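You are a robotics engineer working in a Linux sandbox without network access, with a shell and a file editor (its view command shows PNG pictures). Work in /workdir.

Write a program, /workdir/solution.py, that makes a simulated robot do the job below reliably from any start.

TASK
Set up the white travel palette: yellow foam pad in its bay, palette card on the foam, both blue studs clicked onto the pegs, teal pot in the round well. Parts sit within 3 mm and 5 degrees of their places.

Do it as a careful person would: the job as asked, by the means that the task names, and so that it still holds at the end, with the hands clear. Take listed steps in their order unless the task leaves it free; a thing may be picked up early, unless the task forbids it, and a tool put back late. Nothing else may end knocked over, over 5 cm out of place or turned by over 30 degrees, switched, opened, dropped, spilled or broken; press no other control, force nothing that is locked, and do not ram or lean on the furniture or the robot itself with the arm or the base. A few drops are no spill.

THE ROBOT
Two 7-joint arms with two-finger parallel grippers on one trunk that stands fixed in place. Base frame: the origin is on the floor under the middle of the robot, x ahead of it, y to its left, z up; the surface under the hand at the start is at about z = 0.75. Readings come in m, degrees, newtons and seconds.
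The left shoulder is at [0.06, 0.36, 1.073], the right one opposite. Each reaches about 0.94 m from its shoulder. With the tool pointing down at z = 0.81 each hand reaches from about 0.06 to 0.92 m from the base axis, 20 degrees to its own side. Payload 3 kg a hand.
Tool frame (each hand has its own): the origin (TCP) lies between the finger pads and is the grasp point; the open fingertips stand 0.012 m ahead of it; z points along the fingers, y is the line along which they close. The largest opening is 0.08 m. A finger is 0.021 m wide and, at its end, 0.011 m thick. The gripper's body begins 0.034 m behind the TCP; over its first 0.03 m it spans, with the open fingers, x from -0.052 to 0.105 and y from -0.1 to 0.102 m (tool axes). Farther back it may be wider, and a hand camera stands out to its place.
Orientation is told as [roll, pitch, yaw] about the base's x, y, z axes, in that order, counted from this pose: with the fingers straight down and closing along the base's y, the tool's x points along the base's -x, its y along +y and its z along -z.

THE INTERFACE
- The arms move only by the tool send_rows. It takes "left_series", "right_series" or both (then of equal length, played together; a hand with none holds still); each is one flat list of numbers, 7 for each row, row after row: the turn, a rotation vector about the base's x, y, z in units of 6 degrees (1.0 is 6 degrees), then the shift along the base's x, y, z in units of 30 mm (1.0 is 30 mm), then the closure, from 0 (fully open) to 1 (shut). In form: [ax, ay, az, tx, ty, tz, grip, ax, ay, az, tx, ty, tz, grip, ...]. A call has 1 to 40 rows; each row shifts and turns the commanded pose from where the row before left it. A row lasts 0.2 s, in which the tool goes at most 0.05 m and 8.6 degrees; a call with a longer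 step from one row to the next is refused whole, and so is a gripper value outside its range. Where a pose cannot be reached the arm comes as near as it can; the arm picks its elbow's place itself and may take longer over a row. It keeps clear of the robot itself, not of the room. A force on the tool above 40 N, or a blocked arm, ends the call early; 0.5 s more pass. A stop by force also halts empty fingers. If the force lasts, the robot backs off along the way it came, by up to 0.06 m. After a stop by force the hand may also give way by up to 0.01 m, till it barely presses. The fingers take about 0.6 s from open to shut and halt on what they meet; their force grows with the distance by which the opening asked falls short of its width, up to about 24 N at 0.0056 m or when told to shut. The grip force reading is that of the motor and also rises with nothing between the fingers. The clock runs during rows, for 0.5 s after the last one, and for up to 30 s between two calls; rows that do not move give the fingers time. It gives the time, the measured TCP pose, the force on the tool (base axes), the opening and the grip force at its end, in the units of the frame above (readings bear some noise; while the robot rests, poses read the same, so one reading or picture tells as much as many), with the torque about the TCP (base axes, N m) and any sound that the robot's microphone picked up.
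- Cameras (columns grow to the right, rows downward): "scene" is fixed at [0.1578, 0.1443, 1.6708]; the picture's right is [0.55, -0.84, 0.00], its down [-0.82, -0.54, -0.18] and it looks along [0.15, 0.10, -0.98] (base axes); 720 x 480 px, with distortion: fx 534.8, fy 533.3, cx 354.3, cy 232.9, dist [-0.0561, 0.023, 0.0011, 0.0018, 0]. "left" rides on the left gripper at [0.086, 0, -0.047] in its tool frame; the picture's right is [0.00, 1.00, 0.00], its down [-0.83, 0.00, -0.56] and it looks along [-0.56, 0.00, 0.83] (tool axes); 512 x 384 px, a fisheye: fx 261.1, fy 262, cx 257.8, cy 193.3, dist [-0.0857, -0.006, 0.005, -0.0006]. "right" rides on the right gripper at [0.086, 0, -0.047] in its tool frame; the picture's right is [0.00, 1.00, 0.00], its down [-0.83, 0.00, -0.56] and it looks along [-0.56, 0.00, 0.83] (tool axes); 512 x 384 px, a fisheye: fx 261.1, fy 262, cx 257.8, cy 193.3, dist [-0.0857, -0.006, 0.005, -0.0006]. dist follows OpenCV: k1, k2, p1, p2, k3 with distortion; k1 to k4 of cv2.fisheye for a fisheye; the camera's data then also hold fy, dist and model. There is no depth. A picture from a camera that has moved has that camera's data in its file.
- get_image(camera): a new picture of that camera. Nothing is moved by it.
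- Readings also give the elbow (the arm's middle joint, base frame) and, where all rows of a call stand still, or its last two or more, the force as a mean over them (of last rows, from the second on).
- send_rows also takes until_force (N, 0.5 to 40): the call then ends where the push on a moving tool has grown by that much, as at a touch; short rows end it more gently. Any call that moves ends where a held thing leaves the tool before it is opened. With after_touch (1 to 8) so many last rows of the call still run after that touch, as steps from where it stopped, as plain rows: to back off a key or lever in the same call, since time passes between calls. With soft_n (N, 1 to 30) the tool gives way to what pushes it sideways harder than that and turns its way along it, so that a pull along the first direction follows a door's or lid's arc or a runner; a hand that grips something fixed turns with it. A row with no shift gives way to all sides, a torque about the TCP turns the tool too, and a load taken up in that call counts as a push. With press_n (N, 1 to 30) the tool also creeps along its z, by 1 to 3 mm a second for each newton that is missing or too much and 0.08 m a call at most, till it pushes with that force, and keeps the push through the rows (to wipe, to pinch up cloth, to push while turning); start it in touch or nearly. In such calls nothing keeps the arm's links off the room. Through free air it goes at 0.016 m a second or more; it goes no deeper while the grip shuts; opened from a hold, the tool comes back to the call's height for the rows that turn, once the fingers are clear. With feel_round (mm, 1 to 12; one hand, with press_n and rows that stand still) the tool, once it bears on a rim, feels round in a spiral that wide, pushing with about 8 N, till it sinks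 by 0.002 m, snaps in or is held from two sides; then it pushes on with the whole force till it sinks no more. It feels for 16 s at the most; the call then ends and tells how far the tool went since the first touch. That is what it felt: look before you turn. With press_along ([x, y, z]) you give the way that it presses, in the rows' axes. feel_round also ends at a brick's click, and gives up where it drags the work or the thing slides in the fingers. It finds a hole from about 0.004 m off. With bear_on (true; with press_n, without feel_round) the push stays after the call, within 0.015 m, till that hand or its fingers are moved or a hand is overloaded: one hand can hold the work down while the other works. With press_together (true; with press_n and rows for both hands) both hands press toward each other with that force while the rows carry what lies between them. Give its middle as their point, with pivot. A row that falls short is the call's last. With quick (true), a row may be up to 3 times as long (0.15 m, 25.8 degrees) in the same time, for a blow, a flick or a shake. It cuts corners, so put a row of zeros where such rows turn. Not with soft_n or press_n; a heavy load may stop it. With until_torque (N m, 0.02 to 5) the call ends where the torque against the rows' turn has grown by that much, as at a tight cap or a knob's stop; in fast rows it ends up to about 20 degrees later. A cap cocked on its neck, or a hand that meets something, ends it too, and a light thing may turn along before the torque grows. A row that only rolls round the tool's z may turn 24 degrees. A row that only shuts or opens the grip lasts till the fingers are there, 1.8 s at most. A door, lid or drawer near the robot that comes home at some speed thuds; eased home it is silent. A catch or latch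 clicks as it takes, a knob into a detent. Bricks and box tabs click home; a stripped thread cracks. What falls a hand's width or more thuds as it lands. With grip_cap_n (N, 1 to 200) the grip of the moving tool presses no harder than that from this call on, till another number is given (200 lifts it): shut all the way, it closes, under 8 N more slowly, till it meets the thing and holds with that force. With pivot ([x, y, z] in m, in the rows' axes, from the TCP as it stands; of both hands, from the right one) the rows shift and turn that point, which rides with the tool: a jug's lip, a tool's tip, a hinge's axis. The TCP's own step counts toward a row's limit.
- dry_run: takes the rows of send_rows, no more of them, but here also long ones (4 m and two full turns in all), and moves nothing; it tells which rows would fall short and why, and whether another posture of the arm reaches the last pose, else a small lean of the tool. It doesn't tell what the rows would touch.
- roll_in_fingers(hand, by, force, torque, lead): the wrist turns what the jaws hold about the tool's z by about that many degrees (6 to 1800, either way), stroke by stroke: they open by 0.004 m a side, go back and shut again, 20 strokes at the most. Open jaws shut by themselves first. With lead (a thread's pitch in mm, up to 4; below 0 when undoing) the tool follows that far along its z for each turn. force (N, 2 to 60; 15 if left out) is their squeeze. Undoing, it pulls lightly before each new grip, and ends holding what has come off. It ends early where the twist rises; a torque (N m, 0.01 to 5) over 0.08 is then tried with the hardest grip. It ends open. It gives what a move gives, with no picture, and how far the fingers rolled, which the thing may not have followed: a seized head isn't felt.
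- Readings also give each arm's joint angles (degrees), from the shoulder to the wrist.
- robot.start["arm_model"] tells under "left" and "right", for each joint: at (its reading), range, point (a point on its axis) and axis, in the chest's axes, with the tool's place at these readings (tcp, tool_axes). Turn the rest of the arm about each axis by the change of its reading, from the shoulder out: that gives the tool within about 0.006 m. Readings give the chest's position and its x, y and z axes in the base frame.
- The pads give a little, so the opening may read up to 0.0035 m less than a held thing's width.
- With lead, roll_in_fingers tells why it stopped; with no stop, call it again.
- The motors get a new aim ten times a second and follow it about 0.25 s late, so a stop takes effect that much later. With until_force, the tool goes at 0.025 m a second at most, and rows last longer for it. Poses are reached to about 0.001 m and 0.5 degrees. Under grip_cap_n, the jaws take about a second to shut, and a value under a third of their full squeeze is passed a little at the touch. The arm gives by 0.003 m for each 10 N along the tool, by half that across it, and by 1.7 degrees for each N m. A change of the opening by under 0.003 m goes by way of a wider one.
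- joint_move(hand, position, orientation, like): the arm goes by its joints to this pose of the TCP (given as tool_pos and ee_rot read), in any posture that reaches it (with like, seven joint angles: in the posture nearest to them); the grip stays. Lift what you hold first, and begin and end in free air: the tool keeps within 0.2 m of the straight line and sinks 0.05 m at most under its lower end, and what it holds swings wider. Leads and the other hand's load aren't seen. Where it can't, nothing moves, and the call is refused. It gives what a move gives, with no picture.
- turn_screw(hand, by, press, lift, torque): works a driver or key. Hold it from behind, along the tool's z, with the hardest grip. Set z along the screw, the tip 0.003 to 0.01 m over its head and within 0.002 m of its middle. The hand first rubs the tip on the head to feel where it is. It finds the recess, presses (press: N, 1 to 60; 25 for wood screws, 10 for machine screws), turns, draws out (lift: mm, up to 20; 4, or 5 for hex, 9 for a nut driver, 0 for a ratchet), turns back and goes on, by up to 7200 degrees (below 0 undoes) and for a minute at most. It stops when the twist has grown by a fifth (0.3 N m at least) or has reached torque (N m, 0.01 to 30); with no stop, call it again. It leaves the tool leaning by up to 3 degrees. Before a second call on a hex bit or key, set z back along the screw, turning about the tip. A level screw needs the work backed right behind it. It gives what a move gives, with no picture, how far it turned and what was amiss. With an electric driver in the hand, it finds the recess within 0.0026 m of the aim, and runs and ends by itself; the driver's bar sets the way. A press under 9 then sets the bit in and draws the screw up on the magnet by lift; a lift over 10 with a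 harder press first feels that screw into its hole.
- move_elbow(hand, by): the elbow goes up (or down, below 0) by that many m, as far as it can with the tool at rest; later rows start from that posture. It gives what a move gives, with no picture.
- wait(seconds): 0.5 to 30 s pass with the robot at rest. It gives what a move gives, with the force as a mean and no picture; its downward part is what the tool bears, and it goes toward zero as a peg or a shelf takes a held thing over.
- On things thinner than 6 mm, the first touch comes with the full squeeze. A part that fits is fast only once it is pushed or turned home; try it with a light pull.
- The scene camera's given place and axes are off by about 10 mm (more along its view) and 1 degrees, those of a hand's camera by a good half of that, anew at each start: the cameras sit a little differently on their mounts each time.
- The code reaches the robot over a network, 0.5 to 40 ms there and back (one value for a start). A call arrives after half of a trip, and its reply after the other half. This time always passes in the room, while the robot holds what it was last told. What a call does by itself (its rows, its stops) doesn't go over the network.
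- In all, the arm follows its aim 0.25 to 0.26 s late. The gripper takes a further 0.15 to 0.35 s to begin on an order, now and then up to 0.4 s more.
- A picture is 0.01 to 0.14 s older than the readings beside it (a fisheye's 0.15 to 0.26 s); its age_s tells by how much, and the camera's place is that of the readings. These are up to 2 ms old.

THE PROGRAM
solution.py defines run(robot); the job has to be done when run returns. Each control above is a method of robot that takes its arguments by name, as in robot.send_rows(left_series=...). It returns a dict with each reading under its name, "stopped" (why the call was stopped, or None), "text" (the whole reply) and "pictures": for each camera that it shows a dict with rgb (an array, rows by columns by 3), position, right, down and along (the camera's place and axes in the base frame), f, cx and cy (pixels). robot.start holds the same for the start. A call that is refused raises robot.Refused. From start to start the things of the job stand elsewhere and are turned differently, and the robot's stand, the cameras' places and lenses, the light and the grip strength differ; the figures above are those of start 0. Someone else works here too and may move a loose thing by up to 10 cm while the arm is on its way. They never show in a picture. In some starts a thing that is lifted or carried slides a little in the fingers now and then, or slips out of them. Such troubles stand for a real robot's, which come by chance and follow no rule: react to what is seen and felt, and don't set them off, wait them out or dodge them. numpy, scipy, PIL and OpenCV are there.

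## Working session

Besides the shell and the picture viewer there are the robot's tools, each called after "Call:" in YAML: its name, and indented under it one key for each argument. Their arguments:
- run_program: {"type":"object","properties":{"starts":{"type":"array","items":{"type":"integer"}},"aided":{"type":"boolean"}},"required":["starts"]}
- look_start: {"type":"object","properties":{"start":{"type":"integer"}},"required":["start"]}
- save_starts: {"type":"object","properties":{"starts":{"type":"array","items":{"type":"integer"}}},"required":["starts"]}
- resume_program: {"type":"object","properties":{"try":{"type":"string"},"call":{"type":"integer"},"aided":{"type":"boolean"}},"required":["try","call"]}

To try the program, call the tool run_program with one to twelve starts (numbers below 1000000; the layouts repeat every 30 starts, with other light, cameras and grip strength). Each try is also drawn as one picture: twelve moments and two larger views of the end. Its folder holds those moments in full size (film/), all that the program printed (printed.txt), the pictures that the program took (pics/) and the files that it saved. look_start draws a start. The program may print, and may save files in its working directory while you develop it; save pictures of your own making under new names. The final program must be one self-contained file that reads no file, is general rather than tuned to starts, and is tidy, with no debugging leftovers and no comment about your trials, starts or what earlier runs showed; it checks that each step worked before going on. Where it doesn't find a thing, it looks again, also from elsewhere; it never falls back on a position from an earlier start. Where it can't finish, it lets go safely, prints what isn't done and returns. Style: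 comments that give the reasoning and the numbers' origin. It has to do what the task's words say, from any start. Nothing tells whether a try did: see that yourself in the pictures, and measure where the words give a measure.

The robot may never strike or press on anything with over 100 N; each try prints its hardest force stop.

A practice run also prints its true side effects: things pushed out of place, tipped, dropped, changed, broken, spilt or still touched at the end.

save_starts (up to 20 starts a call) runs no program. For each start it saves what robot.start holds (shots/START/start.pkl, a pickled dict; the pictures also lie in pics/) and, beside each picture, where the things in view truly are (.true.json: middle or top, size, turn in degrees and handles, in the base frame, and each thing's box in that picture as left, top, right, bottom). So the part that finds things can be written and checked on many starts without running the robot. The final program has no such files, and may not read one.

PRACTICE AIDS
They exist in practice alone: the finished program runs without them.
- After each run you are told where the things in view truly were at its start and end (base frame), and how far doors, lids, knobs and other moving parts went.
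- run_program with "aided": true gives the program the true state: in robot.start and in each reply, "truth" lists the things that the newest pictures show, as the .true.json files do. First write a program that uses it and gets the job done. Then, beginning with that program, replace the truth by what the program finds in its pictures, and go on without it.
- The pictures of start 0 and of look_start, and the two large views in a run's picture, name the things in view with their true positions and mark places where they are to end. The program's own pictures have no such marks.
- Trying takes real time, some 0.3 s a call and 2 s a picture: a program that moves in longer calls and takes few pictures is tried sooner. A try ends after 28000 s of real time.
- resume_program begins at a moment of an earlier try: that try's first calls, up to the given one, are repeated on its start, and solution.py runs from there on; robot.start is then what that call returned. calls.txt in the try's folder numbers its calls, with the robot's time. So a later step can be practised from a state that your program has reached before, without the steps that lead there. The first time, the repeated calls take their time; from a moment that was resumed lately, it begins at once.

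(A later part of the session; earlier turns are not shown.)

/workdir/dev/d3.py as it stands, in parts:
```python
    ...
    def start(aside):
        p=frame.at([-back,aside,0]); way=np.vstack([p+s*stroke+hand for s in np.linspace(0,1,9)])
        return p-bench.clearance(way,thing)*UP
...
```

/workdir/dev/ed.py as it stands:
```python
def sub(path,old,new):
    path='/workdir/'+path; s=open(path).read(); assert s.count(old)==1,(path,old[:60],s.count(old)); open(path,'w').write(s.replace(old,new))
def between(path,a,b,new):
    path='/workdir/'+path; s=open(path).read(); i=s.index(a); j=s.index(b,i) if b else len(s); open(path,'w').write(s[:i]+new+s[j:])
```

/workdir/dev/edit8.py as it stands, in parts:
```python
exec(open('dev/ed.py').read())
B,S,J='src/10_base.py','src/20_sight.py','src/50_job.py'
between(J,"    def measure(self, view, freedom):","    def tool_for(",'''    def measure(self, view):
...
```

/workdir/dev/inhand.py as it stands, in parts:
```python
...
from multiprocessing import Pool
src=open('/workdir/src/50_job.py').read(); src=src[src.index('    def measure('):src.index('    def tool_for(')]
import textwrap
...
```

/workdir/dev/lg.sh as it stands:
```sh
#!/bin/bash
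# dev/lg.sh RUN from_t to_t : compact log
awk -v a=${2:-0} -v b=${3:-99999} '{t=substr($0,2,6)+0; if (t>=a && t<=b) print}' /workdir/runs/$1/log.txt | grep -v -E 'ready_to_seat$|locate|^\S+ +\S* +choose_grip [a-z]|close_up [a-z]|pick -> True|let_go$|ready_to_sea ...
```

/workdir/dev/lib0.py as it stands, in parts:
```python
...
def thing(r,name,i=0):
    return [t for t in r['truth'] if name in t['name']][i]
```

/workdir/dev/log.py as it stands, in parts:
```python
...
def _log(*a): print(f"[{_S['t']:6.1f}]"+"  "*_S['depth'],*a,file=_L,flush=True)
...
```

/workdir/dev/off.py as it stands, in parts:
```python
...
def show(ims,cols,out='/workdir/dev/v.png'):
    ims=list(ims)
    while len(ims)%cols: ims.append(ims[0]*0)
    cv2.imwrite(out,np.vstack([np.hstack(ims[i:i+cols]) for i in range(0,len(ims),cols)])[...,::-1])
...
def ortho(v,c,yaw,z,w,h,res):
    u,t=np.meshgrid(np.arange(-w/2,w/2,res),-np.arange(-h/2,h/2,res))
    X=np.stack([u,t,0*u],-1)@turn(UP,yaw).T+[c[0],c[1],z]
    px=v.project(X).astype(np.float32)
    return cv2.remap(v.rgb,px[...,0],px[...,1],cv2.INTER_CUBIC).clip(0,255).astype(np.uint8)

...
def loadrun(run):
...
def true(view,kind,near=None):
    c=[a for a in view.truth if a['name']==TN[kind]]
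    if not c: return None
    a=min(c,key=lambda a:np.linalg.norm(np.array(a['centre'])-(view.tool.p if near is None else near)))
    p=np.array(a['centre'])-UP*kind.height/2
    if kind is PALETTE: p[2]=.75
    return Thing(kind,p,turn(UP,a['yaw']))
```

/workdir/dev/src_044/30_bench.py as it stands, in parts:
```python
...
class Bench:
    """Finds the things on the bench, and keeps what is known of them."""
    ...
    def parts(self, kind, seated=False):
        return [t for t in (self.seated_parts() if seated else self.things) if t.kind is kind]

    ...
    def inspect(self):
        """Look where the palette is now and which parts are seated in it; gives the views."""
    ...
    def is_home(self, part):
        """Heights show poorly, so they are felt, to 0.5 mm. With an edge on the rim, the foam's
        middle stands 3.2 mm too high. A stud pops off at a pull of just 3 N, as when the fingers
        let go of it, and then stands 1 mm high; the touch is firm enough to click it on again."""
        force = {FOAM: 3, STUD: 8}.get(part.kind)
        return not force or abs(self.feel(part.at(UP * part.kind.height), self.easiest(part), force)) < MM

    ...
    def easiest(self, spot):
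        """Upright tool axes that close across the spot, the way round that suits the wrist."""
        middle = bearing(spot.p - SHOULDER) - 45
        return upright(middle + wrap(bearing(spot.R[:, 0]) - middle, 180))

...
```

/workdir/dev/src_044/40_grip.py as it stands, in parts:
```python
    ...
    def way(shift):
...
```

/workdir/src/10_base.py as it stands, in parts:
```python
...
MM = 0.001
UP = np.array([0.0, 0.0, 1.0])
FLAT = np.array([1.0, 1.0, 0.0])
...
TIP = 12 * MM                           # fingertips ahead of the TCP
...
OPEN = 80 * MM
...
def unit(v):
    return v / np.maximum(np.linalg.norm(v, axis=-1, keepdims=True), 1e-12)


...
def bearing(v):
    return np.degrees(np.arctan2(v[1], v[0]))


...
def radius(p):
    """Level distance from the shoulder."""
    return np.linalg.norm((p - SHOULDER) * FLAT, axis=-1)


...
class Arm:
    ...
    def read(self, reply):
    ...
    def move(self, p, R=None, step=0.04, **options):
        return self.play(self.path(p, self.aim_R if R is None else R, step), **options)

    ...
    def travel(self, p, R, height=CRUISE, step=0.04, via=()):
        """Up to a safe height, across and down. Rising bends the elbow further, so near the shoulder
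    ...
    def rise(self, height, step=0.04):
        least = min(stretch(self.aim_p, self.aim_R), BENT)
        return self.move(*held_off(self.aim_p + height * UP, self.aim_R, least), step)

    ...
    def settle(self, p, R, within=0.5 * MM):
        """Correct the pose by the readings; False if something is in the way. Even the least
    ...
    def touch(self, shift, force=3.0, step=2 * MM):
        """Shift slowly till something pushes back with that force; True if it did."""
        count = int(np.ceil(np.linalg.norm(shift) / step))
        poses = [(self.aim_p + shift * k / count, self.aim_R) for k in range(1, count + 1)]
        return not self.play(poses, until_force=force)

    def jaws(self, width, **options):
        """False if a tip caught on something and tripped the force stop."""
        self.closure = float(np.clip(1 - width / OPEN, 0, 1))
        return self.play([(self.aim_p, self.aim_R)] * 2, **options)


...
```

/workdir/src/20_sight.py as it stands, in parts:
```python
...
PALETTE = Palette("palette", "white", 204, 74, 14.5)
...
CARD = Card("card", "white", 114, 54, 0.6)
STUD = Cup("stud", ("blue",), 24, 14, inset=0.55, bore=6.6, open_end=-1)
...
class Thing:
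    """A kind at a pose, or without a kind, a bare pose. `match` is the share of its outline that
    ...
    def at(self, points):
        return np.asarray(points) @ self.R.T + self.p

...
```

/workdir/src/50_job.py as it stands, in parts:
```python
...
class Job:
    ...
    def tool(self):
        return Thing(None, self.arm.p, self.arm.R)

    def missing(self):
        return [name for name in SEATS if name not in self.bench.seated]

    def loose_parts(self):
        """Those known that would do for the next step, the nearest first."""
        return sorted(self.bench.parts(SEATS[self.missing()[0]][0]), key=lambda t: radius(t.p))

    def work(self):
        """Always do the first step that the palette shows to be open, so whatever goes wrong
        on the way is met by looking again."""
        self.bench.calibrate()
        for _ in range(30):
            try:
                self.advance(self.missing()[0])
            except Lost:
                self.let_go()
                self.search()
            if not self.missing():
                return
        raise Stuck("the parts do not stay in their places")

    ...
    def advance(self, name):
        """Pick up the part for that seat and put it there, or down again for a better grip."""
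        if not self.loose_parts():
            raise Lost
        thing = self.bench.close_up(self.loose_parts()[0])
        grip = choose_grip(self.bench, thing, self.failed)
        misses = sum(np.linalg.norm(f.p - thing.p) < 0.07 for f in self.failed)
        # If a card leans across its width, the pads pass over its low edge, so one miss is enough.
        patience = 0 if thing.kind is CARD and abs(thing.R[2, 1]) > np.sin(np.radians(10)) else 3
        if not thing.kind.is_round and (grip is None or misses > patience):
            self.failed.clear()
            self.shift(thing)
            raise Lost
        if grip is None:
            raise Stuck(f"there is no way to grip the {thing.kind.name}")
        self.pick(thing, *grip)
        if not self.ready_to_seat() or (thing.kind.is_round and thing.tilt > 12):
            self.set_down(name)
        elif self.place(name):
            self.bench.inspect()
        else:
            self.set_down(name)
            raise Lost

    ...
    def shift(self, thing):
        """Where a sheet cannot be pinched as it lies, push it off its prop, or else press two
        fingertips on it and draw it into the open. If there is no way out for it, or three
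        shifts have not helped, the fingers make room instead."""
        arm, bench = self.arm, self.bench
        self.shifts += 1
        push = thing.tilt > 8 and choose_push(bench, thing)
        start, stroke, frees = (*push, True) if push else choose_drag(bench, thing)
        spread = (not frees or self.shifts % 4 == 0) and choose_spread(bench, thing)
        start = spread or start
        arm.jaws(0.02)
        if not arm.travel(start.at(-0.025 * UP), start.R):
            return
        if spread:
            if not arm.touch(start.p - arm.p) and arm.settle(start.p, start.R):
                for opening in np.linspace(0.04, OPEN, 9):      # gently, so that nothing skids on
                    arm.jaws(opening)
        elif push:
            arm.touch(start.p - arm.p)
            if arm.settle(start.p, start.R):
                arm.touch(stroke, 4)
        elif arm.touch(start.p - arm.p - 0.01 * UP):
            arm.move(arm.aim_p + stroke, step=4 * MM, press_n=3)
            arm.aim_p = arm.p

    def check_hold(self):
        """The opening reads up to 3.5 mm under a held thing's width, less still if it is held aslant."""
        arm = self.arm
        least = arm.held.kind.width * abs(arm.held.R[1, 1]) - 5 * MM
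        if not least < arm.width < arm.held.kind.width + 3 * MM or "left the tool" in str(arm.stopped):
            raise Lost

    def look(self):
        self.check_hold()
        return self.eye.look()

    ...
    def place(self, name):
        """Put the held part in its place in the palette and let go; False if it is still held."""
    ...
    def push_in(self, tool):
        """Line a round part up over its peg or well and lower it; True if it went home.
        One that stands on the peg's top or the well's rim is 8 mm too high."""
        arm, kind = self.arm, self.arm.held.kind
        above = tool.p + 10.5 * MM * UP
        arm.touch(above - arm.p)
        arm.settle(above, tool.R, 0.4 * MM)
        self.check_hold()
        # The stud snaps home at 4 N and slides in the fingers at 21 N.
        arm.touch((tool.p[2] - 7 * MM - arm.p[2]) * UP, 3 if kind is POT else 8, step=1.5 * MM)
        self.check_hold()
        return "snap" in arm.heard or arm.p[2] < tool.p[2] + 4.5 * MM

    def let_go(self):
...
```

```bash
cd /workdir && cat > dev/edit9.py <<'EOF'
exec(open('dev/ed.py').read())
B,S,J='src/10_base.py','src/20_sight.py','src/50_job.py'
between(J,"        start = spread or start\n","    def check_hold(",'''        if not (push or spread):
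            self.drag(start, stroke)
        elif not self.approach(spread or start):
            return
        elif push:
            arm.touch(start.p - arm.p)
            if arm.settle(start.p, start.R):
                arm.touch(stroke, 4)
        elif not arm.touch(spread.p - arm.p) and arm.settle(spread.p, spread.R):
            for opening in np.linspace(0.04, OPEN, 9):          # gently, so that nothing skids on
                arm.jaws(opening)

    def approach(self, tool):
        """Stop short of that pose, with the fingers 20 mm apart; False if something is in the way."""
        self.arm.jaws(0.02)
        return self.arm.travel(tool.at(-0.025 * UP), tool.R)

    def drag(self, start, stroke):
        arm = self.arm
        if self.approach(start) and arm.touch(start.p - arm.p - 0.01 * UP):
            arm.move(arm.aim_p + stroke, step=4 * MM, press_n=3)
            arm.aim_p = arm.p
            arm.rise(0.02, step=0.01)

''')
sub(J,'''        elif self.place(name):
            self.bench.inspect()
''','''        elif self.place(name):
            if thing.kind is STUD:
                self.make_click(name)
            self.bench.inspect()
''')
sub(J,'''        above = tool.p + 10.5 * MM * UP
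''','''        above = tool.p + 10.5 * MM * UP
        arm.snapped = False
''')
sub(J,'''        return "snap" in arm.heard or arm.p[2] < tool.p[2] + 4.5 * MM
''','''        return arm.snapped or arm.p[2] < tool.p[2] + 4.5 * MM

    def make_click(self, name):
        """A stud that went down without a click stands on the card's end, which lies on the rim if
        the card is 2 mm off. So draw the card away from it, and press the stud again."""
        stud, card = self.bench.seat(name), self.bench.seat("card on the foam")
        for _ in range(3):
            if self.arm.snapped:
                return
            self.drag(Thing(None, card.p + TIP * UP, self.bench.easiest(card)), 4 * MM * unit((card.p - stud.p) * FLAT))
            self.bench.is_home(stud)
''')
between(J,'''        """Those known that would do for the next step''',"    def work(",'''        """Those known that would do for the next step: one that lies askew on that seat, then the nearest."""
        seat = self.bench.seat(self.missing()[0])
        return sorted(self.bench.parts(seat.kind), key=lambda t: (np.linalg.norm(t.p - seat.p) > 0.03, radius(t.p)))

''')
EOF
python3 dev/edit9.py; sed -n '/def shift/,/def check_hold/p' src/50_job.py
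cat > dev/d7.py <<'EOF'

# experiment: lay the card 2.4 mm off along its length, so that its end lies on the rim; no pot
_rng=np.random.default_rng(); _off=[_rng.choice([-1,1])]
def _true():
    T=_S['truth']; P=next((a for a in T if a['name']=='travel palette'),None)
    if not P: return ''
    y=np.radians(P['yaw']); R=np.array([[np.cos(y),np.sin(y),0],[-np.sin(y),np.cos(y),0],[0,0,1]])
    return ' | '.join(f"{a['name'].split()[-1]} {(R@(np.array(a['centre'])-P['centre'])*1000)[:2].round(1)} z{a['centre'][2]} t{a['tilt']}" for a in T if a['name'] in('yellow foam pad','palette card','blue press stud') and np.linalg.norm(np.array(a['centre'])-P['centre'])<.1)+f" pal {P['centre'][:2]}"
_lay=Job.lay_in
def _lay2(self,tool):
    if self.arm.held.kind is CARD and _off[0]:
        tool.p=tool.p+_off[0]*2.3*MM*self.bench.palette.R[:,0]; _log('#### offset',_off[0]); _off[0]=0
    return _lay(self,tool)
Job.lay_in=_lay2
_dr=Job.drag
def _dr2(self,start,stroke):
    _log('#### before',_true()); _dr(self,start,stroke); self.eye.look(); _log('#### after ',_true())
Job.drag=_dr2
_ins=Bench.inspect
def _ins2(self):
    r=_ins(self); _log('#### inspect',len(self.seated),_true()); return r
Bench.inspect=_ins2
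_miss=Job.missing
Job.missing=lambda s:[n for n in _miss(s) if 'pot' not in n]
EOF
dev/build.sh dev/d7.py dev/log.py 2>&1; cat dev/build.sh; awk 'length>120' src/*.py
```

```text
    def shift(self, thing):
        """Where a sheet cannot be pinched as it lies, push it off its prop, or else press two
        fingertips on it and draw it into the open. If there is no way out for it, or three
        shifts have not helped, the fingers make room instead."""
        arm, bench = self.arm, self.bench
        self.shifts += 1
        push = thing.tilt > 8 and choose_push(bench, thing)
        start, stroke, frees = (*push, True) if push else choose_drag(bench, thing)
        spread = (not frees or self.shifts % 4 == 0) and choose_spread(bench, thing)
        if not (push or spread):
            self.drag(start, stroke)
        elif not self.approach(spread or start):
            return
        elif push:
            arm.touch(start.p - arm.p)
            if arm.settle(start.p, start.R):
                arm.touch(stroke, 4)
        elif not arm.touch(spread.p - arm.p) and arm.settle(spread.p, spread.R):
            for opening in np.linspace(0.04, OPEN, 9):          # gently, so that nothing skids on
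                arm.jaws(opening)

    def approach(self, tool):
        """Stop short of that pose, with the fingers 20 mm apart; False if something is in the way."""
        self.arm.jaws(0.02)
        return self.arm.travel(tool.at(-0.025 * UP), tool.R)

    def drag(self, start, stroke):
        arm = self.arm
        if self.approach(start) and arm.touch(start.p - arm.p - 0.01 * UP):
            arm.move(arm.aim_p + stroke, step=4 * MM, press_n=3)
            arm.aim_p = arm.p
            arm.rise(0.02, step=0.01)

    def check_hold(self):
#!/bin/bash
cd /workdir; cat src/*.py "$@" > solution.py; python3 -m py_compile solution.py
```

```bash
cd /workdir && timeout 300 python3 dev/smoke.py 031_start324 2>&1 | tail -5; dev/build.sh dev/d7.py dev/log.py
```

```text
Not done: foam pad in its bay, card on the foam, stud on the outer peg, stud on the inner peg. Reason: Stuck('dev guard')
pictures 132 robot s 722.4000000000273 real s 32
```

Call:
run_program:
  starts: [634,635,636,639,644,650]
  aided: true

```text
start 634: the program ran to its end; ended at 513 s after 245 calls; force stops 0; side effects: none; picture: runs/046_start634/film.png
truly, at the start (base frame, m): travel palette middle [0.363, 0.104, 0.761], turned -82.0 degrees; yellow foam pad middle [0.441, 0.434, 0.761], turned 42.0 degrees; palette card middle [0.484, 0.215, 0.75], turned 81.0 degrees; teal water pot middle [0.472, 0.102, 0.765], turned 9.0 degrees; blue press stud middle [0.373, 0.258, 0.757], turned -54.0 degrees; blue press stud middle [0.387, -0.054, 0.757], turned 170.0 degrees; model barrel middle [0.578, -0.062, 0.77], turned -90.0 degrees; model crate middle [0.6, -0.135, 0.767], turned -78.0 degrees; model altar middle [0.615, 0.04, 0.766], turned -118.0 degrees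; work mat middle [0.645, -0.04, 0.751], turned -90.0 degrees; model wall middle [0.675, -0.038, 0.77], turned -66.0 degrees; model tower middle [0.705, 0.055, 0.788], turned -90.0 degrees; pad rest middle [0.406, 0.348, 0.757], turned -94.0 degrees; model pillar middle [0.71, -0.125, 0.779], turned -65.0 degrees; bottle cap middle [0.595, -0.315, 0.808], turned -82.0 degrees; light flesh paint bottle middle [0.595, -0.315, 0.784], turned -82.0 degrees
truly, at the end (base frame, m): travel palette middle [0.361, 0.103, 0.761], turned -82.0 degrees; yellow foam pad middle [0.358, 0.125, 0.761], turned -82.0 degrees; palette card middle [0.358, 0.125, 0.764], turned 98.0 degrees; teal water pot middle [0.472, 0.102, 0.765], turned 9.0 degrees; blue press stud middle [0.35, 0.189, 0.772], turned -61.0 degrees; blue press stud middle [0.367, 0.062, 0.772], turned 171.0 degrees; model barrel middle [0.578, -0.062, 0.77], turned -90.0 degrees; model altar middle [0.615, 0.04, 0.766], turned -118.0 degrees; pad rest middle [0.406, 0.348, 0.757], turned -94.0 degrees; work mat middle [0.645, -0.04, 0.751], turned -90.0 degrees; model crate middle [0.6, -0.135, 0.767], turned -78.0 degrees; bottle cap middle [0.595, -0.315, 0.808], turned -82.0 degrees; model wall middle [0.675, -0.038, 0.77], turned -66.0 degrees; model tower middle [0.705, 0.055, 0.788], turned -90.0 degrees; light flesh paint bottle middle [0.595, -0.315, 0.784], turned -82.0 degrees; palette lid middle [0.65, 0.315, 0.756], turned -89.0 degrees
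truly, parts that move: top desk drawer unit drawer slides from 0 (shut) to 315 (open) mm: 0 at the start, 0 to 0 on the way, 0 at the end; second desk drawer unit drawer slides from 0 (shut) to 315 (open) mm: 0 at the start, 0 to 0 on the way, 0 at the end
pictures 63 robot s 513.1 real s 561

start 635: the program ran to its end; ended at 738 s after 354 calls; force stops 0; side effects: none; picture: runs/046_start635/film.png
truly, at the start (base frame, m): travel palette middle [0.62, 0.176, 0.761], turned -90.0 degrees; yellow foam pad middle [0.597, 0.431, 0.753], turned -174.0 degrees; palette card middle [0.787, 0.368, 0.757], turned -112.0 degrees; teal water pot middle [0.679, -0.068, 0.765], turned -32.0 degrees; blue press stud middle [0.727, 0.249, 0.757], turned 44.0 degrees; blue press stud middle [0.77, 0.15, 0.757], turned 169.0 degrees; pad rest middle [0.65, 0.342, 0.757], turned -90.0 degrees; round battlement middle [0.44, 0.578, 0.749], turned 0.0 degrees; blue capped turret middle [0.364, 0.64, 0.761], turned 0.0 degrees; short castle wall middle [0.442, 0.678, 0.761], turned 94.0 degrees
truly, at the end (base frame, m): travel palette middle [0.619, 0.176, 0.761], turned -90.0 degrees; yellow foam pad middle [0.618, 0.198, 0.761], turned 90.0 degrees; palette card middle [0.618, 0.2, 0.765], turned -90.0 degrees; teal water pot middle [0.679, -0.068, 0.765], turned -32.0 degrees; blue press stud middle [0.618, 0.262, 0.772], turned 37.0 degrees; blue press stud middle [0.619, 0.134, 0.772], turned 170.0 degrees; pad rest middle [0.65, 0.342, 0.757], turned -90.0 degrees; model altar middle [0.865, 0.04, 0.766], turned -118.0 degrees; model barrel middle [0.828, -0.062, 0.77], turned -90.0 degrees; work mat middle [0.895, -0.04, 0.751],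 turned -90.0 degrees; model tower middle [0.955, 0.055, 0.788], turned -90.0 degrees; model wall middle [0.925, -0.038, 0.77], turned -66.0 degrees; palette lid middle [0.946, 0.297, 0.756], turned -83.0 degrees; top desk drawer unit drawer middle [0.698, 0.26, 0.537], slid to 0.0 (shut 0.0, open 0.315)
truly, parts that move: top desk drawer unit drawer slides from 0 (shut) to 315 (open) mm: 0 at the start, 0 to 0 on the way, 0 at the end; second desk drawer unit drawer slides from 0 (shut) to 315 (open) mm: 0 at the start, 0 to 0 on the way, 0 at the end
pictures 105 robot s 737.7 real s 732

start 636: the program ran to its end; ended at 476 s after 232 calls; force stops 0; side effects: none; picture: runs/046_start636/film.png
truly, at the start (base frame, m): travel palette middle [0.629, 0.164, 0.761], turned -88.0 degrees; yellow foam pad middle [0.768, 0.196, 0.754], turned 152.0 degrees; palette card middle [0.758, 0.207, 0.75], turned -72.0 degrees; teal water pot middle [0.759, 0.035, 0.765], turned 127.0 degrees; blue press stud middle [0.588, 0.387, 0.757], turned -173.0 degrees; blue press stud middle [0.626, 0.317, 0.757], turned 100.0 degrees; round battlement middle [0.49, 0.628, 0.749], turned 0.0 degrees; blue capped turret middle [0.414, 0.69, 0.761], turned 0.0 degrees; pad rest middle [0.7, 0.392, 0.757], turned -90.0 degrees; short castle wall middle [0.492, 0.728, 0.761], turned 94.0 degrees; gate pier middle [0.418, 0.76, 0.767], turned 7.0 degrees; castle base middle [0.24, 0.695, 0.752], turned 0.0 degrees
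truly, at the end (base frame, m): travel palette middle [0.628, 0.164, 0.761], turned -88.0 degrees; yellow foam pad middle [0.627, 0.185, 0.761], turned 92.0 degrees; palette card middle [0.626, 0.185, 0.764], turned -88.0 degrees; teal water pot middle [0.759, 0.035, 0.765], turned 127.0 degrees; blue press stud middle [0.625, 0.25, 0.772], turned 174.0 degrees; blue press stud middle [0.63, 0.122, 0.772], turned 94.0 degrees; model barrel middle [0.878, -0.012, 0.77], turned -90.0 degrees; pad rest middle [0.7, 0.392, 0.757], turned -90.0 degrees; model altar middle [0.915, 0.09, 0.766], turned -118.0 degrees; model crate middle [0.9, -0.085, 0.767], turned -78.0 degrees; work mat middle [0.945, 0.01, 0.751], turned -90.0 degrees; model wall middle [0.975, 0.012, 0.77], turned -66.0 degrees; model tower middle [1.005, 0.105, 0.788], turned -90.0 degrees; palette lid middle [0.95, 0.365, 0.756], turned -89.0 degrees
truly, parts that move: top desk drawer unit drawer slides from 0 (shut) to 315 (open) mm: 0 at the start, 0 to 0 on the way, 0 at the end; second desk drawer unit drawer slides from 0 (shut) to 315 (open) mm: 0 at the start, 0 to 0 on the way, 0 at the end
pictures 62 robot s 475.9 real s 467

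start 639: the program ran to its end; ended at 935 s after 425 calls; force stops 0; side effects: none; picture: runs/046_start639/film.png
truly, at the start (base frame, m): travel palette middle [0.602, 0.209, 0.761], turned -82.0 degrees; yellow foam pad middle [0.703, 0.486, 0.767], turned 112.0 degrees; palette card middle [0.761, 0.423, 0.763], turned -168.0 degrees; teal water pot middle [0.73, 0.182, 0.765], turned 46.0 degrees; blue press stud middle [0.738, 0.311, 0.757], turned -12.0 degrees; blue press stud middle [0.657, 0.349, 0.757], turned 22.0 degrees; model barrel middle [0.828, 0.038, 0.77], turned -90.0 degrees; model crate middle [0.85, -0.035, 0.767], turned -78.0 degrees; round battlement middle [0.44, 0.678, 0.749], turned 0.0 degrees; pad rest middle [0.655, 0.451, 0.757], turned -95.0 degrees; model altar middle [0.865, 0.14, 0.766], turned -118.0 degrees; work mat middle [0.895, 0.06, 0.751], turned -90.0 degrees; bottle cap middle [0.845, -0.215, 0.808], turned -82.0 degrees; blue capped turret middle [0.364, 0.74, 0.761], turned 0.0 degrees; model wall middle [0.925, 0.062, 0.77], turned -66.0 degrees; light flesh paint bottle middle [0.845, -0.215, 0.784], turned -82.0 degrees
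truly, at the end (base frame, m): travel palette middle [0.601, 0.208, 0.761], turned -82.0 degrees; yellow foam pad middle [0.598, 0.229, 0.761], turned 98.0 degrees; palette card middle [0.599, 0.229, 0.764], turned 98.0 degrees; teal water pot middle [0.73, 0.182, 0.765], turned 46.0 degrees; blue press stud middle [0.607, 0.167, 0.772], turned -27.0 degrees; blue press stud middle [0.589, 0.294, 0.772], turned 14.0 degrees; model barrel middle [0.828, 0.038, 0.77], turned -90.0 degrees; model altar middle [0.865, 0.14, 0.766], turned -118.0 degrees; pad rest middle [0.655, 0.451, 0.757], turned -95.0 degrees; model crate middle [0.85, -0.035, 0.767], turned -78.0 degrees; work mat middle [0.895, 0.06, 0.751], turned -90.0 degrees; model wall middle [0.925, 0.062, 0.77], turned -66.0 degrees; model tower middle [0.955, 0.155, 0.788], turned -90.0 degrees; palette lid middle [0.902, 0.404, 0.756], turned -94.0 degrees; model pillar middle [0.96, -0.025, 0.779], turned -65.0 degrees
truly, parts that move: second desk drawer unit drawer slides from 0 (shut) to 315 (open) mm: 0 at the start, 0 to 0 on the way, 0 at the end; third desk drawer unit drawer slides from 0 (shut) to 315 (open) mm: 0 at the start, 0 to 0 on the way, 0 at the end
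pictures 138 robot s 935.5 real s 1009

start 644: the program ran to its end; ended at 458 s after 227 calls; force stops 0; side effects: none; picture: runs/046_start644/film.png
truly, at the start (base frame, m): travel palette middle [0.64, 0.186, 0.761], turned -95.0 degrees; yellow foam pad middle [0.805, 0.362, 0.761], turned 169.0 degrees; palette card middle [0.733, 0.486, 0.758], turned 46.0 degrees; teal water pot middle [0.781, 0.27, 0.765], turned -128.0 degrees; blue press stud middle [0.559, 0.38, 0.757], turned -26.0 degrees; blue press stud middle [0.778, 0.188, 0.757], turned 105.0 degrees; round battlement middle [0.44, 0.628, 0.749], turned 0.0 degrees; blue capped turret middle [0.364, 0.69, 0.761], turned 0.0 degrees; short castle wall middle [0.442, 0.728, 0.761], turned 94.0 degrees; gate pier middle [0.368, 0.76, 0.767], turned 7.0 degrees; model barrel middle [0.828, -0.012, 0.77], turned -90.0 degrees; castle base middle [0.19, 0.695, 0.752], turned 0.0 degrees; pad rest middle [0.663, 0.393, 0.757], turned -85.0 degrees
truly, at the end (base frame, m): travel palette middle [0.64, 0.186, 0.761], turned -95.0 degrees; yellow foam pad middle [0.643, 0.208, 0.761], turned 85.0 degrees; palette card middle [0.642, 0.209, 0.764], turned -95.0 degrees; teal water pot middle [0.781, 0.27, 0.765], turned -128.0 degrees; blue press stud middle [0.647, 0.272, 0.772], turned -36.0 degrees; blue press stud middle [0.636, 0.144, 0.772], turned 101.0 degrees; model altar middle [0.865, 0.09, 0.766], turned -118.0 degrees; model barrel middle [0.828, -0.012, 0.77], turned -90.0 degrees; pad rest middle [0.661, 0.391, 0.757], turned -86.0 degrees; work mat middle [0.895, 0.01, 0.751], turned -90.0 degrees; model tower middle [0.955, 0.105, 0.788], turned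 -90.0 degrees; model crate middle [0.85, -0.085, 0.767], turned -78.0 degrees; model wall middle [0.925, 0.012, 0.77], turned -66.0 degrees; palette lid middle [0.937, 0.362, 0.756], turned -91.0 degrees; model pillar middle [0.96, -0.075, 0.779], turned -65.0 degrees; top desk drawer unit drawer middle [0.698, 0.31, 0.537], slid to 0.0 (shut 0.0, open 0.315)
truly, parts that move: top desk drawer unit drawer slides from 0 (shut) to 315 (open) mm: 0 at the start, 0 to 0 on the way, 0 at the end; second desk drawer unit drawer slides from 0 (shut) to 315 (open) mm: 0 at the start, 0 to 0 on the way, 0 at the end; third desk drawer unit drawer slides from 0 (shut) to 315 (open) mm: 0 at the start, 0 to 0 on the way, 0 at the end
pictures 62 robot s 457.7 real s 493

start 650: the program ran to its end; ended at 490 s after 231 calls; force stops 0; side effects: none; picture: runs/046_start650/film.png
truly, at the start (base frame, m): travel palette middle [0.59, 0.219, 0.761], turned -81.0 degrees; yellow foam pad middle [0.72, 0.288, 0.753], turned 2.0 degrees; palette card middle [0.61, 0.455, 0.764], turned 107.0 degrees; teal water pot middle [0.58, 0.033, 0.765], turned -133.0 degrees; blue press stud middle [0.706, 0.141, 0.757], turned -91.0 degrees; blue press stud middle [0.744, 0.363, 0.757], turned -66.0 degrees; round battlement middle [0.44, 0.628, 0.749], turned 0.0 degrees; blue capped turret middle [0.364, 0.69, 0.761], turned 0.0 degrees; pad rest middle [0.636, 0.414, 0.757], turned -98.0 degrees; short castle wall middle [0.442, 0.728, 0.761], turned 94.0 degrees; model barrel middle [0.828, -0.012, 0.77], turned -90.0 degrees; gate pier middle [0.368, 0.76, 0.767], turned 7.0 degrees; model crate middle [0.85, -0.085, 0.767], turned -78.0 degrees
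truly, at the end (base frame, m): travel palette middle [0.589, 0.219, 0.761], turned -81.0 degrees; yellow foam pad middle [0.585, 0.241, 0.761], turned -81.0 degrees; palette card middle [0.586, 0.242, 0.764], turned 99.0 degrees; teal water pot middle [0.58, 0.033, 0.765], turned -133.0 degrees; blue press stud middle [0.576, 0.304, 0.772], turned -82.0 degrees; blue press stud middle [0.596, 0.177, 0.772], turned -82.0 degrees; pad rest middle [0.636, 0.414, 0.757], turned -98.0 degrees; model altar middle [0.865, 0.09, 0.766], turned -118.0 degrees; model barrel middle [0.828, -0.012, 0.77], turned -90.0 degrees; work mat middle [0.895, 0.01, 0.751], turned -90.0 degrees; model tower middle [0.955, 0.105, 0.788], turned -90.0 degrees; model crate middle [0.85, -0.085, 0.767], turned -78.0 degrees; palette lid middle [0.9, 0.365, 0.756], turned -89.0 degrees; model wall middle [0.925, 0.012, 0.77], turned -66.0 degrees; top desk drawer unit drawer middle [0.698, 0.31, 0.537], slid to 0.0 (shut 0.0, open 0.315)
truly, parts that move: top desk drawer unit drawer slides from 0 (shut) to 315 (open) mm: 0 at the start, 0 to 0 on the way, 0 at the end; second desk drawer unit drawer slides from 0 (shut) to 315 (open) mm: 0 at the start, 0 to 0 on the way, 0 at the end
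pictures 63 robot s 489.9 real s 520
```

```bash
cd /workdir && for d in runs/046_*; do echo == $d; grep -E '####|snap|pop|make_click [a-z]' $d/log.txt | sed -E 's/ +/ /g; s/stopped in row.*as muc/touch/' | cut -c1-210; done
```

```text
== runs/046_start634
[ 173.0] #### inspect 1 pad [-21.2 -0. ] z0.761 t0 pal [0.363, 0.104]
[ 231.2] #### inspect 1 pad [-21.2 -0. ] z0.761 t0 pal [0.363, 0.104]
[ 310.6] #### offset 1
[ 335.1] #### inspect 2 pad [-21.2 -0. ] z0.761 t0 | card [-19.2 -0.3] z0.765 t0 pal [0.363, 0.104]
[ 381.5] * touch snap [350.2 189.1 779.6] [-0.8, -0.7, 1.4] w 22.9
[ 386.0] make_click stud on the outer peg
[ 412.2] #### inspect 3 pad [-21.4 -1. ] z0.761 t0 | card [-20.2 -0.2] z0.765 t0 | stud [-86. -1.] z0.772 t0 pal [0.363, 0.104]
[ 463.4] make_click stud on the inner peg
[ 463.4] #### before pad [-21.4 -1. ] z0.761 t0 | card [-20.2 -0.2] z0.765 t0 | stud [-86. -1.] z0.772 t0 | stud [42.3 -0.9] z0.792 t0 pal [0.363, 0.104]
[ 473.6] #### after pad [-22.2 0.1] z0.761 t0 | card [-22.2 0.1] z0.764 t0 | stud [-86.7 1.1] z0.772 t0 | stud [41.4 0.2] z0.772 t0 pal [0.361, 0.103]
[ 481.3] * touch snap [369.4 61.2 790.9] [0.1, -0.5, 0.5] w 3.1
[ 511.4] #### inspect 4 pad [-22.2 0.1] z0.761 t0 | card [-22.2 0.1] z0.764 t0 | stud [-86.7 1.1] z0.772 t0 | stud [41.4 0.2] z0.772 t0 pal [0.361, 0.103]
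== runs/046_start635
[ 160.5] #### inspect 1 pad [-22. -1.] z0.761 t0 pal [0.62, 0.176]
[ 229.5] #### inspect 1 pad [-22. -1.] z0.761 t0 pal [0.62, 0.176]
[ 319.0] #### inspect 1 pad [-22. -1.] z0.761 t0 pal [0.62, 0.176]
[ 404.5] #### inspect 1 pad [-22. -1.] z0.761 t0 pal [0.62, 0.176]
[ 490.1] #### inspect 1 pad [-22. -1.] z0.761 t0 pal [0.62, 0.176]
[ 558.7] #### offset -1
[ 583.8] #### inspect 2 pad [-22. -1.] z0.761 t0 | card [-25. -1.] z0.765 t0 pal [0.62, 0.176]
[ 629.9] * touch snap [618.5 261.8 778.9] [1.6, 0.4, -0.1] w 22.6
[ 631.4] * None pop [618.4 261.8 778.9] [0.4, 0.4, 0.2] w 31.7
[ 634.2] make_click stud on the outer peg
[ 660.1] #### inspect 3 pad [-22. -1.] z0.761 t0 | card [-25. -1.] z0.765 t0 | stud [-86. -1.] z0.772 t2 pal [0.619, 0.176]
[ 706.3] * touch snap [618.8 134.4 779. ] [-0.4, -0.2, -0.2] w 22.9
[ 710.4] make_click stud on the inner peg
[ 736.0] #### inspect 4 pad [-22. -1.] z0.761 t0 | card [-24. -1.] z0.765 t0 | stud [-86. -1.] z0.772 t2 | stud [42. -0.] z0.772 t0 pal [0.619, 0.176]
== runs/046_start636
[ 162.7] #### inspect 1 pad [-22. -0.2] z0.761 t0 pal [0.629, 0.164]
[ 202.5] #### offset -1
[ 225.1] #### inspect 2 pad [-21. -0.3] z0.761 t0 | card [-24.1 -1.2] z0.765 t0 pal [0.629, 0.164]
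[ 276.7] make_click stud on the outer peg
[ 276.7] #### before pad [-21. -0.3] z0.761 t0 | card [-24.1 -1.2] z0.765 t0 | stud [-83. 1.9] z0.792 t0 pal [0.629, 0.164]
[ 287.4] #### after pad [-21. -0.3] z0.761 t0 | card [-20.1 -1.3] z0.764 t0 | stud [-86.1 -1. ] z0.772 t0 pal [0.629, 0.164]
[ 294.8] * touch snap [625.4 249.6 791.1] [0.4, 0.3, 0.3] w 4.8
[ 325.3] #### inspect 3 pad [-21. -0.3] z0.761 t0 | card [-20.1 -1.3] z0.764 t0 | stud [-86.1 -1. ] z0.772 t0 pal [0.629, 0.164]
[ 365.8] #### inspect 3 pad [-21. -0.3] z0.761 t0 | card [-20.1 -1.3] z0.764 t0 | stud [-86.1 -1. ] z0.772 t0 pal [0.629, 0.164]
[ 444.0] * touch snap [629.8 122.2 778.6] [0.2, -0.4, 0.1] w 22.7
[ 448.3] make_click stud on the inner peg
[ 474.2] #### inspect 4 pad [-21. -0.3] z0.761 t0 | card [-21.1 -1.3] z0.764 t0 | stud [-86.1 0. ] z0.772 t0 | stud [42. 0.5] z0.772 t0 pal [0.628, 0.164]
== runs/046_start639
[ 159.5] #### inspect 1 pad [-22.2 0.1] z0.761 t0 pal [0.602, 0.209]
[ 215.1] #### inspect 1 pad [-22.2 0.1] z0.761 t0 | card [-22.9 2.2] z0.765 t1 pal [0.602, 0.209]
[ 259.5] #### inspect 1 pad [-22.2 0.1] z0.761 t0 | card [-22.9 2.2] z0.765 t1 pal [0.602, 0.209]
[ 305.8] #### inspect 1 pad [-22.2 0.1] z0.761 t0 | card [-22.9 2.2] z0.765 t1 pal [0.602, 0.209]
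[ 364.9] #### inspect 1 pad [-22.2 0.1] z0.761 t0 | card [-22.9 2.2] z0.765 t1 pal [0.602, 0.209]
[ 424.8] #### inspect 1 pad [-22.2 0.1] z0.761 t0 | card [-22.9 2.2] z0.765 t1 pal [0.602, 0.209]
[ 484.8] #### inspect 1 pad [-22.2 0.1] z0.761 t0 | card [-22.9 2.2] z0.765 t1 pal [0.602, 0.209]
[ 544.7] #### inspect 1 pad [-22.2 0.1] z0.761 t0 | card [-22.9 2.2] z0.765 t1 pal [0.602, 0.209]
[ 641.4] #### offset -1
[ 664.4] #### inspect 1 pad [-22.2 0.1] z0.761 t0 | card [-24.2 0.4] z0.765 t0 pal [0.602, 0.209]
[ 753.3] #### inspect 2 pad [-22.2 0.1] z0.761 t0 | card [-23.2 0.2] z0.765 t0 pal [0.602, 0.209]
[ 807.3] make_click stud on the outer peg
[ 807.3] #### before pad [-22.2 0.1] z0.761 t0 | card [-23.2 0.2] z0.765 t0 | stud [-86.7 1.1] z0.794 t0 pal [0.602, 0.209]
[ 818.3] #### after pad [-21.2 -0. ] z0.761 t0 | card [-21.2 -0. ] z0.764 t0 | stud [-87. -0.9] z0.772 t0 pal [0.602, 0.208]
[ 826.1] * touch snap [590.1 295. 791. ] [-0.5, -0.6, 1.0] w 4.8
[ 855.8] #### inspect 3 pad [-21.2 -0. ] z0.761 t0 | card [-21.2 -0. ] z0.764 t0 | stud [-87. -0.9] z0.772 t0 pal [0.602, 0.208]
[ 904.1] * touch snap [607.5 166. 779. ] [0.3, -0.3, 0.6] w 22.7
[ 907.9] make_click stud on the inner peg
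[ 933.8] #### inspect 4 pad [-21.2 -0. ] z0.761 t0 | card [-21.1 0.9] z0.764 t0 | stud [41.4 0.2] z0.772 t0 | stud [-86.8 0.1] z0.772 t0 pal [0.601, 0.208]
== runs/046_start644
[ 160.1] #### inspect 1 pad [-22.1 0.1] z0.761 t0 pal [0.64, 0.186]
[ 210.2] #### inspect 1 pad [-22.2 1.1] z0.761 t0 pal [0.64, 0.186]
[ 280.2] #### offset -1
[ 303.3] #### inspect 2 pad [-22.2 1.1] z0.761 t0 | card [-23.1 -0. ] z0.764 t0 pal [0.64, 0.186]
[ 355.6] * touch snap [647.5 271.7 780.9] [-0.7, 0.7, 0.4] w 22.8
[ 359.4] make_click stud on the outer peg
[ 385.1] #### inspect 3 pad [-22.2 1.1] z0.761 t0 | card [-23.1 -0. ] z0.764 t0 | stud [-86.3 -0.5] z0.772 t0 pal [0.64, 0.186]
[ 426.0] * touch snap [636.5 144.3 779.4] [1.3, 0.1, 0.3] w 22.7
[ 430.2] make_click stud on the inner peg
[ 456.1] #### inspect 4 pad [-22.2 1.1] z0.761 t0 | card [-23.1 -0. ] z0.764 t0 | stud [-86.3 -0.5] z0.772 t0 | stud [42.2 -0.3] z0.772 t0 pal [0.64, 0.186]
== runs/046_start650
[ 157.6] #### inspect 1 pad [-22.4 -0.5] z0.761 t0 pal [0.59, 0.219]
[ 197.1] #### offset 1
[ 223.5] #### inspect 2 pad [-22.4 -0.5] z0.761 t0 | card [-19.2 0. ] z0.765 t0 pal [0.59, 0.219]
[ 275.0] * touch snap [575.1 304.4 779.2] [0.2, 0.0, 1.0] w 22.9
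[ 279.3] make_click stud on the outer peg
[ 305.9] #### inspect 3 pad [-22.2 0.5] z0.761 t0 | card [-19.2 0. ] z0.765 t0 | stud [-86. 0.5] z0.772 t0 pal [0.589, 0.219]
[ 357.5] #### inspect 3 pad [-22.2 0.5] z0.761 t0 | card [-19.2 0. ] z0.765 t0 | stud [-86. 0.5] z0.772 t0 pal [0.589, 0.219]
[ 440.1] make_click stud on the inner peg
[ 440.1] #### before pad [-22.2 0.5] z0.761 t0 | card [-19.2 0. ] z0.765 t0 | stud [-86. 0.5] z0.772 t0 | stud [43.7 1.2] z0.793 t0 pal [0.589, 0.219]
[ 450.3] #### after pad [-22.4 -0.5] z0.761 t0 | card [-23.2 0.6] z0.764 t0 | stud [-86. 0.5] z0.772 t0 | stud [42.6 0.3] z0.772 t0 pal [0.589, 0.219]
[ 458.1] * touch snap [595.7 177.4 791. ] [0.0, -0.7, -0.2] w 4.7
[ 488.3] #### inspect 4 pad [-22.4 -0.5] z0.761 t0 | card [-23.2 0.6] z0.764 t0 | stud [-86. 0.5] z0.772 t0 | stud [42.6 0.3] z0.772 t0 pal [0.589, 0.219]
```

```bash
cd /workdir; dev/lg.sh 046_start639 195 660 | grep -v -E 'pictures|fit palette|settle|####|checkpoint|lid\[|mat\[|stud\[|pot\[|rest\[' | cut -c1-190 | head -90
```

```text
[197.9] * stopped in row 17 (left hand): the held thing left the tool; the comma [597. 229.9 799.9] [1.0, 0.4, 0.7] w 42.2
[197.9] !! Lost in carry 
[201.8] search
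[215.1] seated ['foam pad in it']
[237.0] survey
[259.5] seated ['foam pad in it']
[281.3] survey
[305.8] seated ['foam pad in it']
[327.8] survey
[327.8] card[586.1 229.1 765.3] y97.5 p0.8 r-3.3 m0.83 ERR[-14.9 -2.9 0.6] -2.5
[327.8] advance card on the foam
[351.5] !! Lost in close_up 
[353.9] search
[364.9] seated ['foam pad in it']
[386.9] survey
[386.9] card[586.6 229.5 764.5] y98.0 m0.87 ERR[-14.4 -2.5 -0.2] -2.0
[386.9] advance card on the foam
[411.4] !! Lost in close_up 
[413.8] search
[424.8] seated ['foam pad in it']
[446.8] survey
[446.8] card[587.2 230.2 764.5] y97.8 m0.95 ERR[-13.8 -1.8 -0.2] -2.2
[446.8] advance card on the foam
[471.4] !! Lost in close_up 
[473.8] search
[484.8] seated ['foam pad in it']
[506.9] survey
[506.9] card[587.1 229.8 764.5] y97.9 m0.87 ERR[-13.9 -2.2 -0.2] -2.1
[506.9] advance card on the foam
[531.1] !! Lost in close_up 
[533.6] search
[544.7] seated ['foam pad in it']
[566.7] survey
[566.7] card[600.6 231.4 763.2] y99.3 p-2.2 r4.3 m0.73 ERR[-0.4 -0.6 -1.5] -0.7
[566.7] advance card on the foam
[587.7] close_up -> card[600.9 231.7 764.3] y99.4 p-0.0 r-0.5 m0.86 ERR[-0.1 -0.3 -0.4] -0.6
[587.7] choose_grip -> (tool[600.9 231.7 776.5] yaw -81 lean 0.0 st 0.476, 66.0)
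[626.1] picture 104
[626.1] fit card[600.8 232. 764.3] y99.6 p-0.0 r-0.5 m0.64 ERR[-0.2 -0. -0.4] -0.4
[626.1] pinch card[600.9 231.7 764.3] y99.4 p-0.0 r-0.5 m0.86 ERR[-0.1 -0.3 -0.4] -0.6 tool[600.9 231.7 776.5] yaw -81 lean 0.0 st 0.476 66.0
[626.1] reach_down card[600.9 231.7 764.3] y99.4 p-0.0 r-0.5 m0.86 ERR[-0.1 -0.3 -0.4] -0.6 tool[600.9 231.7 776.5] yaw -81 lean 0.0 st 0.476 66.0
[634.8] * touch [601.3 231.4 776.6] [-0.2, 0.3, 0.3] w 66.1
[636.7] jaws 50.0 -> 53.4 at [601.3 231.5 776.7] [-0.4 -0.4 -0.1]
[637.6] jaws 0 -> 53.4 at [601.3 231.5 776.7] [0.5 0. 0.6]
[638.9] picture 105
[638.9] fit card[601.6 231.7 787.8] y99.4 p-6.3 r0.5 m0.46 ERR[0.6 -0.3 4.1] -0.6
[638.9] held [0.3 0. 12.4] [0.2 -0.5] w 53.4
[638.9] place card on the foam
[638.9] hover card[599. 230.6 764. ] y97.9 m0.00 ERR[-2. -1.4 -19.7] -2.1
[638.9] carry tool[599. 230.3 776.4] yaw -82 lean 0.2 st 0.475
[638.9] height 799 via []
[641.4] picture 106
[641.4] palette_stays
[641.4] palette_stays -> True
[641.4] hover -> True
[641.4] lay_in tool[599. 230.3 776.4] yaw -82 lean 0.2 st 0.475
[647.5] lay_in -> True
[651.1] place -> True
```

```bash
cd /workdir && grep -E 'pictures' runs/046_start639/log.txt | sed -n 8,14p; cat > dev/w1.py <<'EOF'
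exec(open('/workdir/dev/off.py').read())
run=sys.argv[1]; V=loadrun(run); ims=[]
for i in map(int,sys.argv[2:]):
    v=V[i]; P=true(v,PALETTE); yaw=bearing(P.R[:,0])
    ims.append(ortho(v,P.at([-.022,0,0]),yaw,.7645,.16,.095,.00025))
show(ims,2)
EOF
python3 dev/w1.py 046_start639 26 27 28 53 54 55
```

```text
[ 215.1]     pictures 26 .. 28
[ 237.0]   pictures 29 .. 34
[ 259.5]     pictures 35 .. 37
[ 281.3]   pictures 38 .. 43
[ 305.8]     pictures 44 .. 46
[ 327.8]   pictures 47 .. 52
[ 351.5]     pictures 53 .. 55
```

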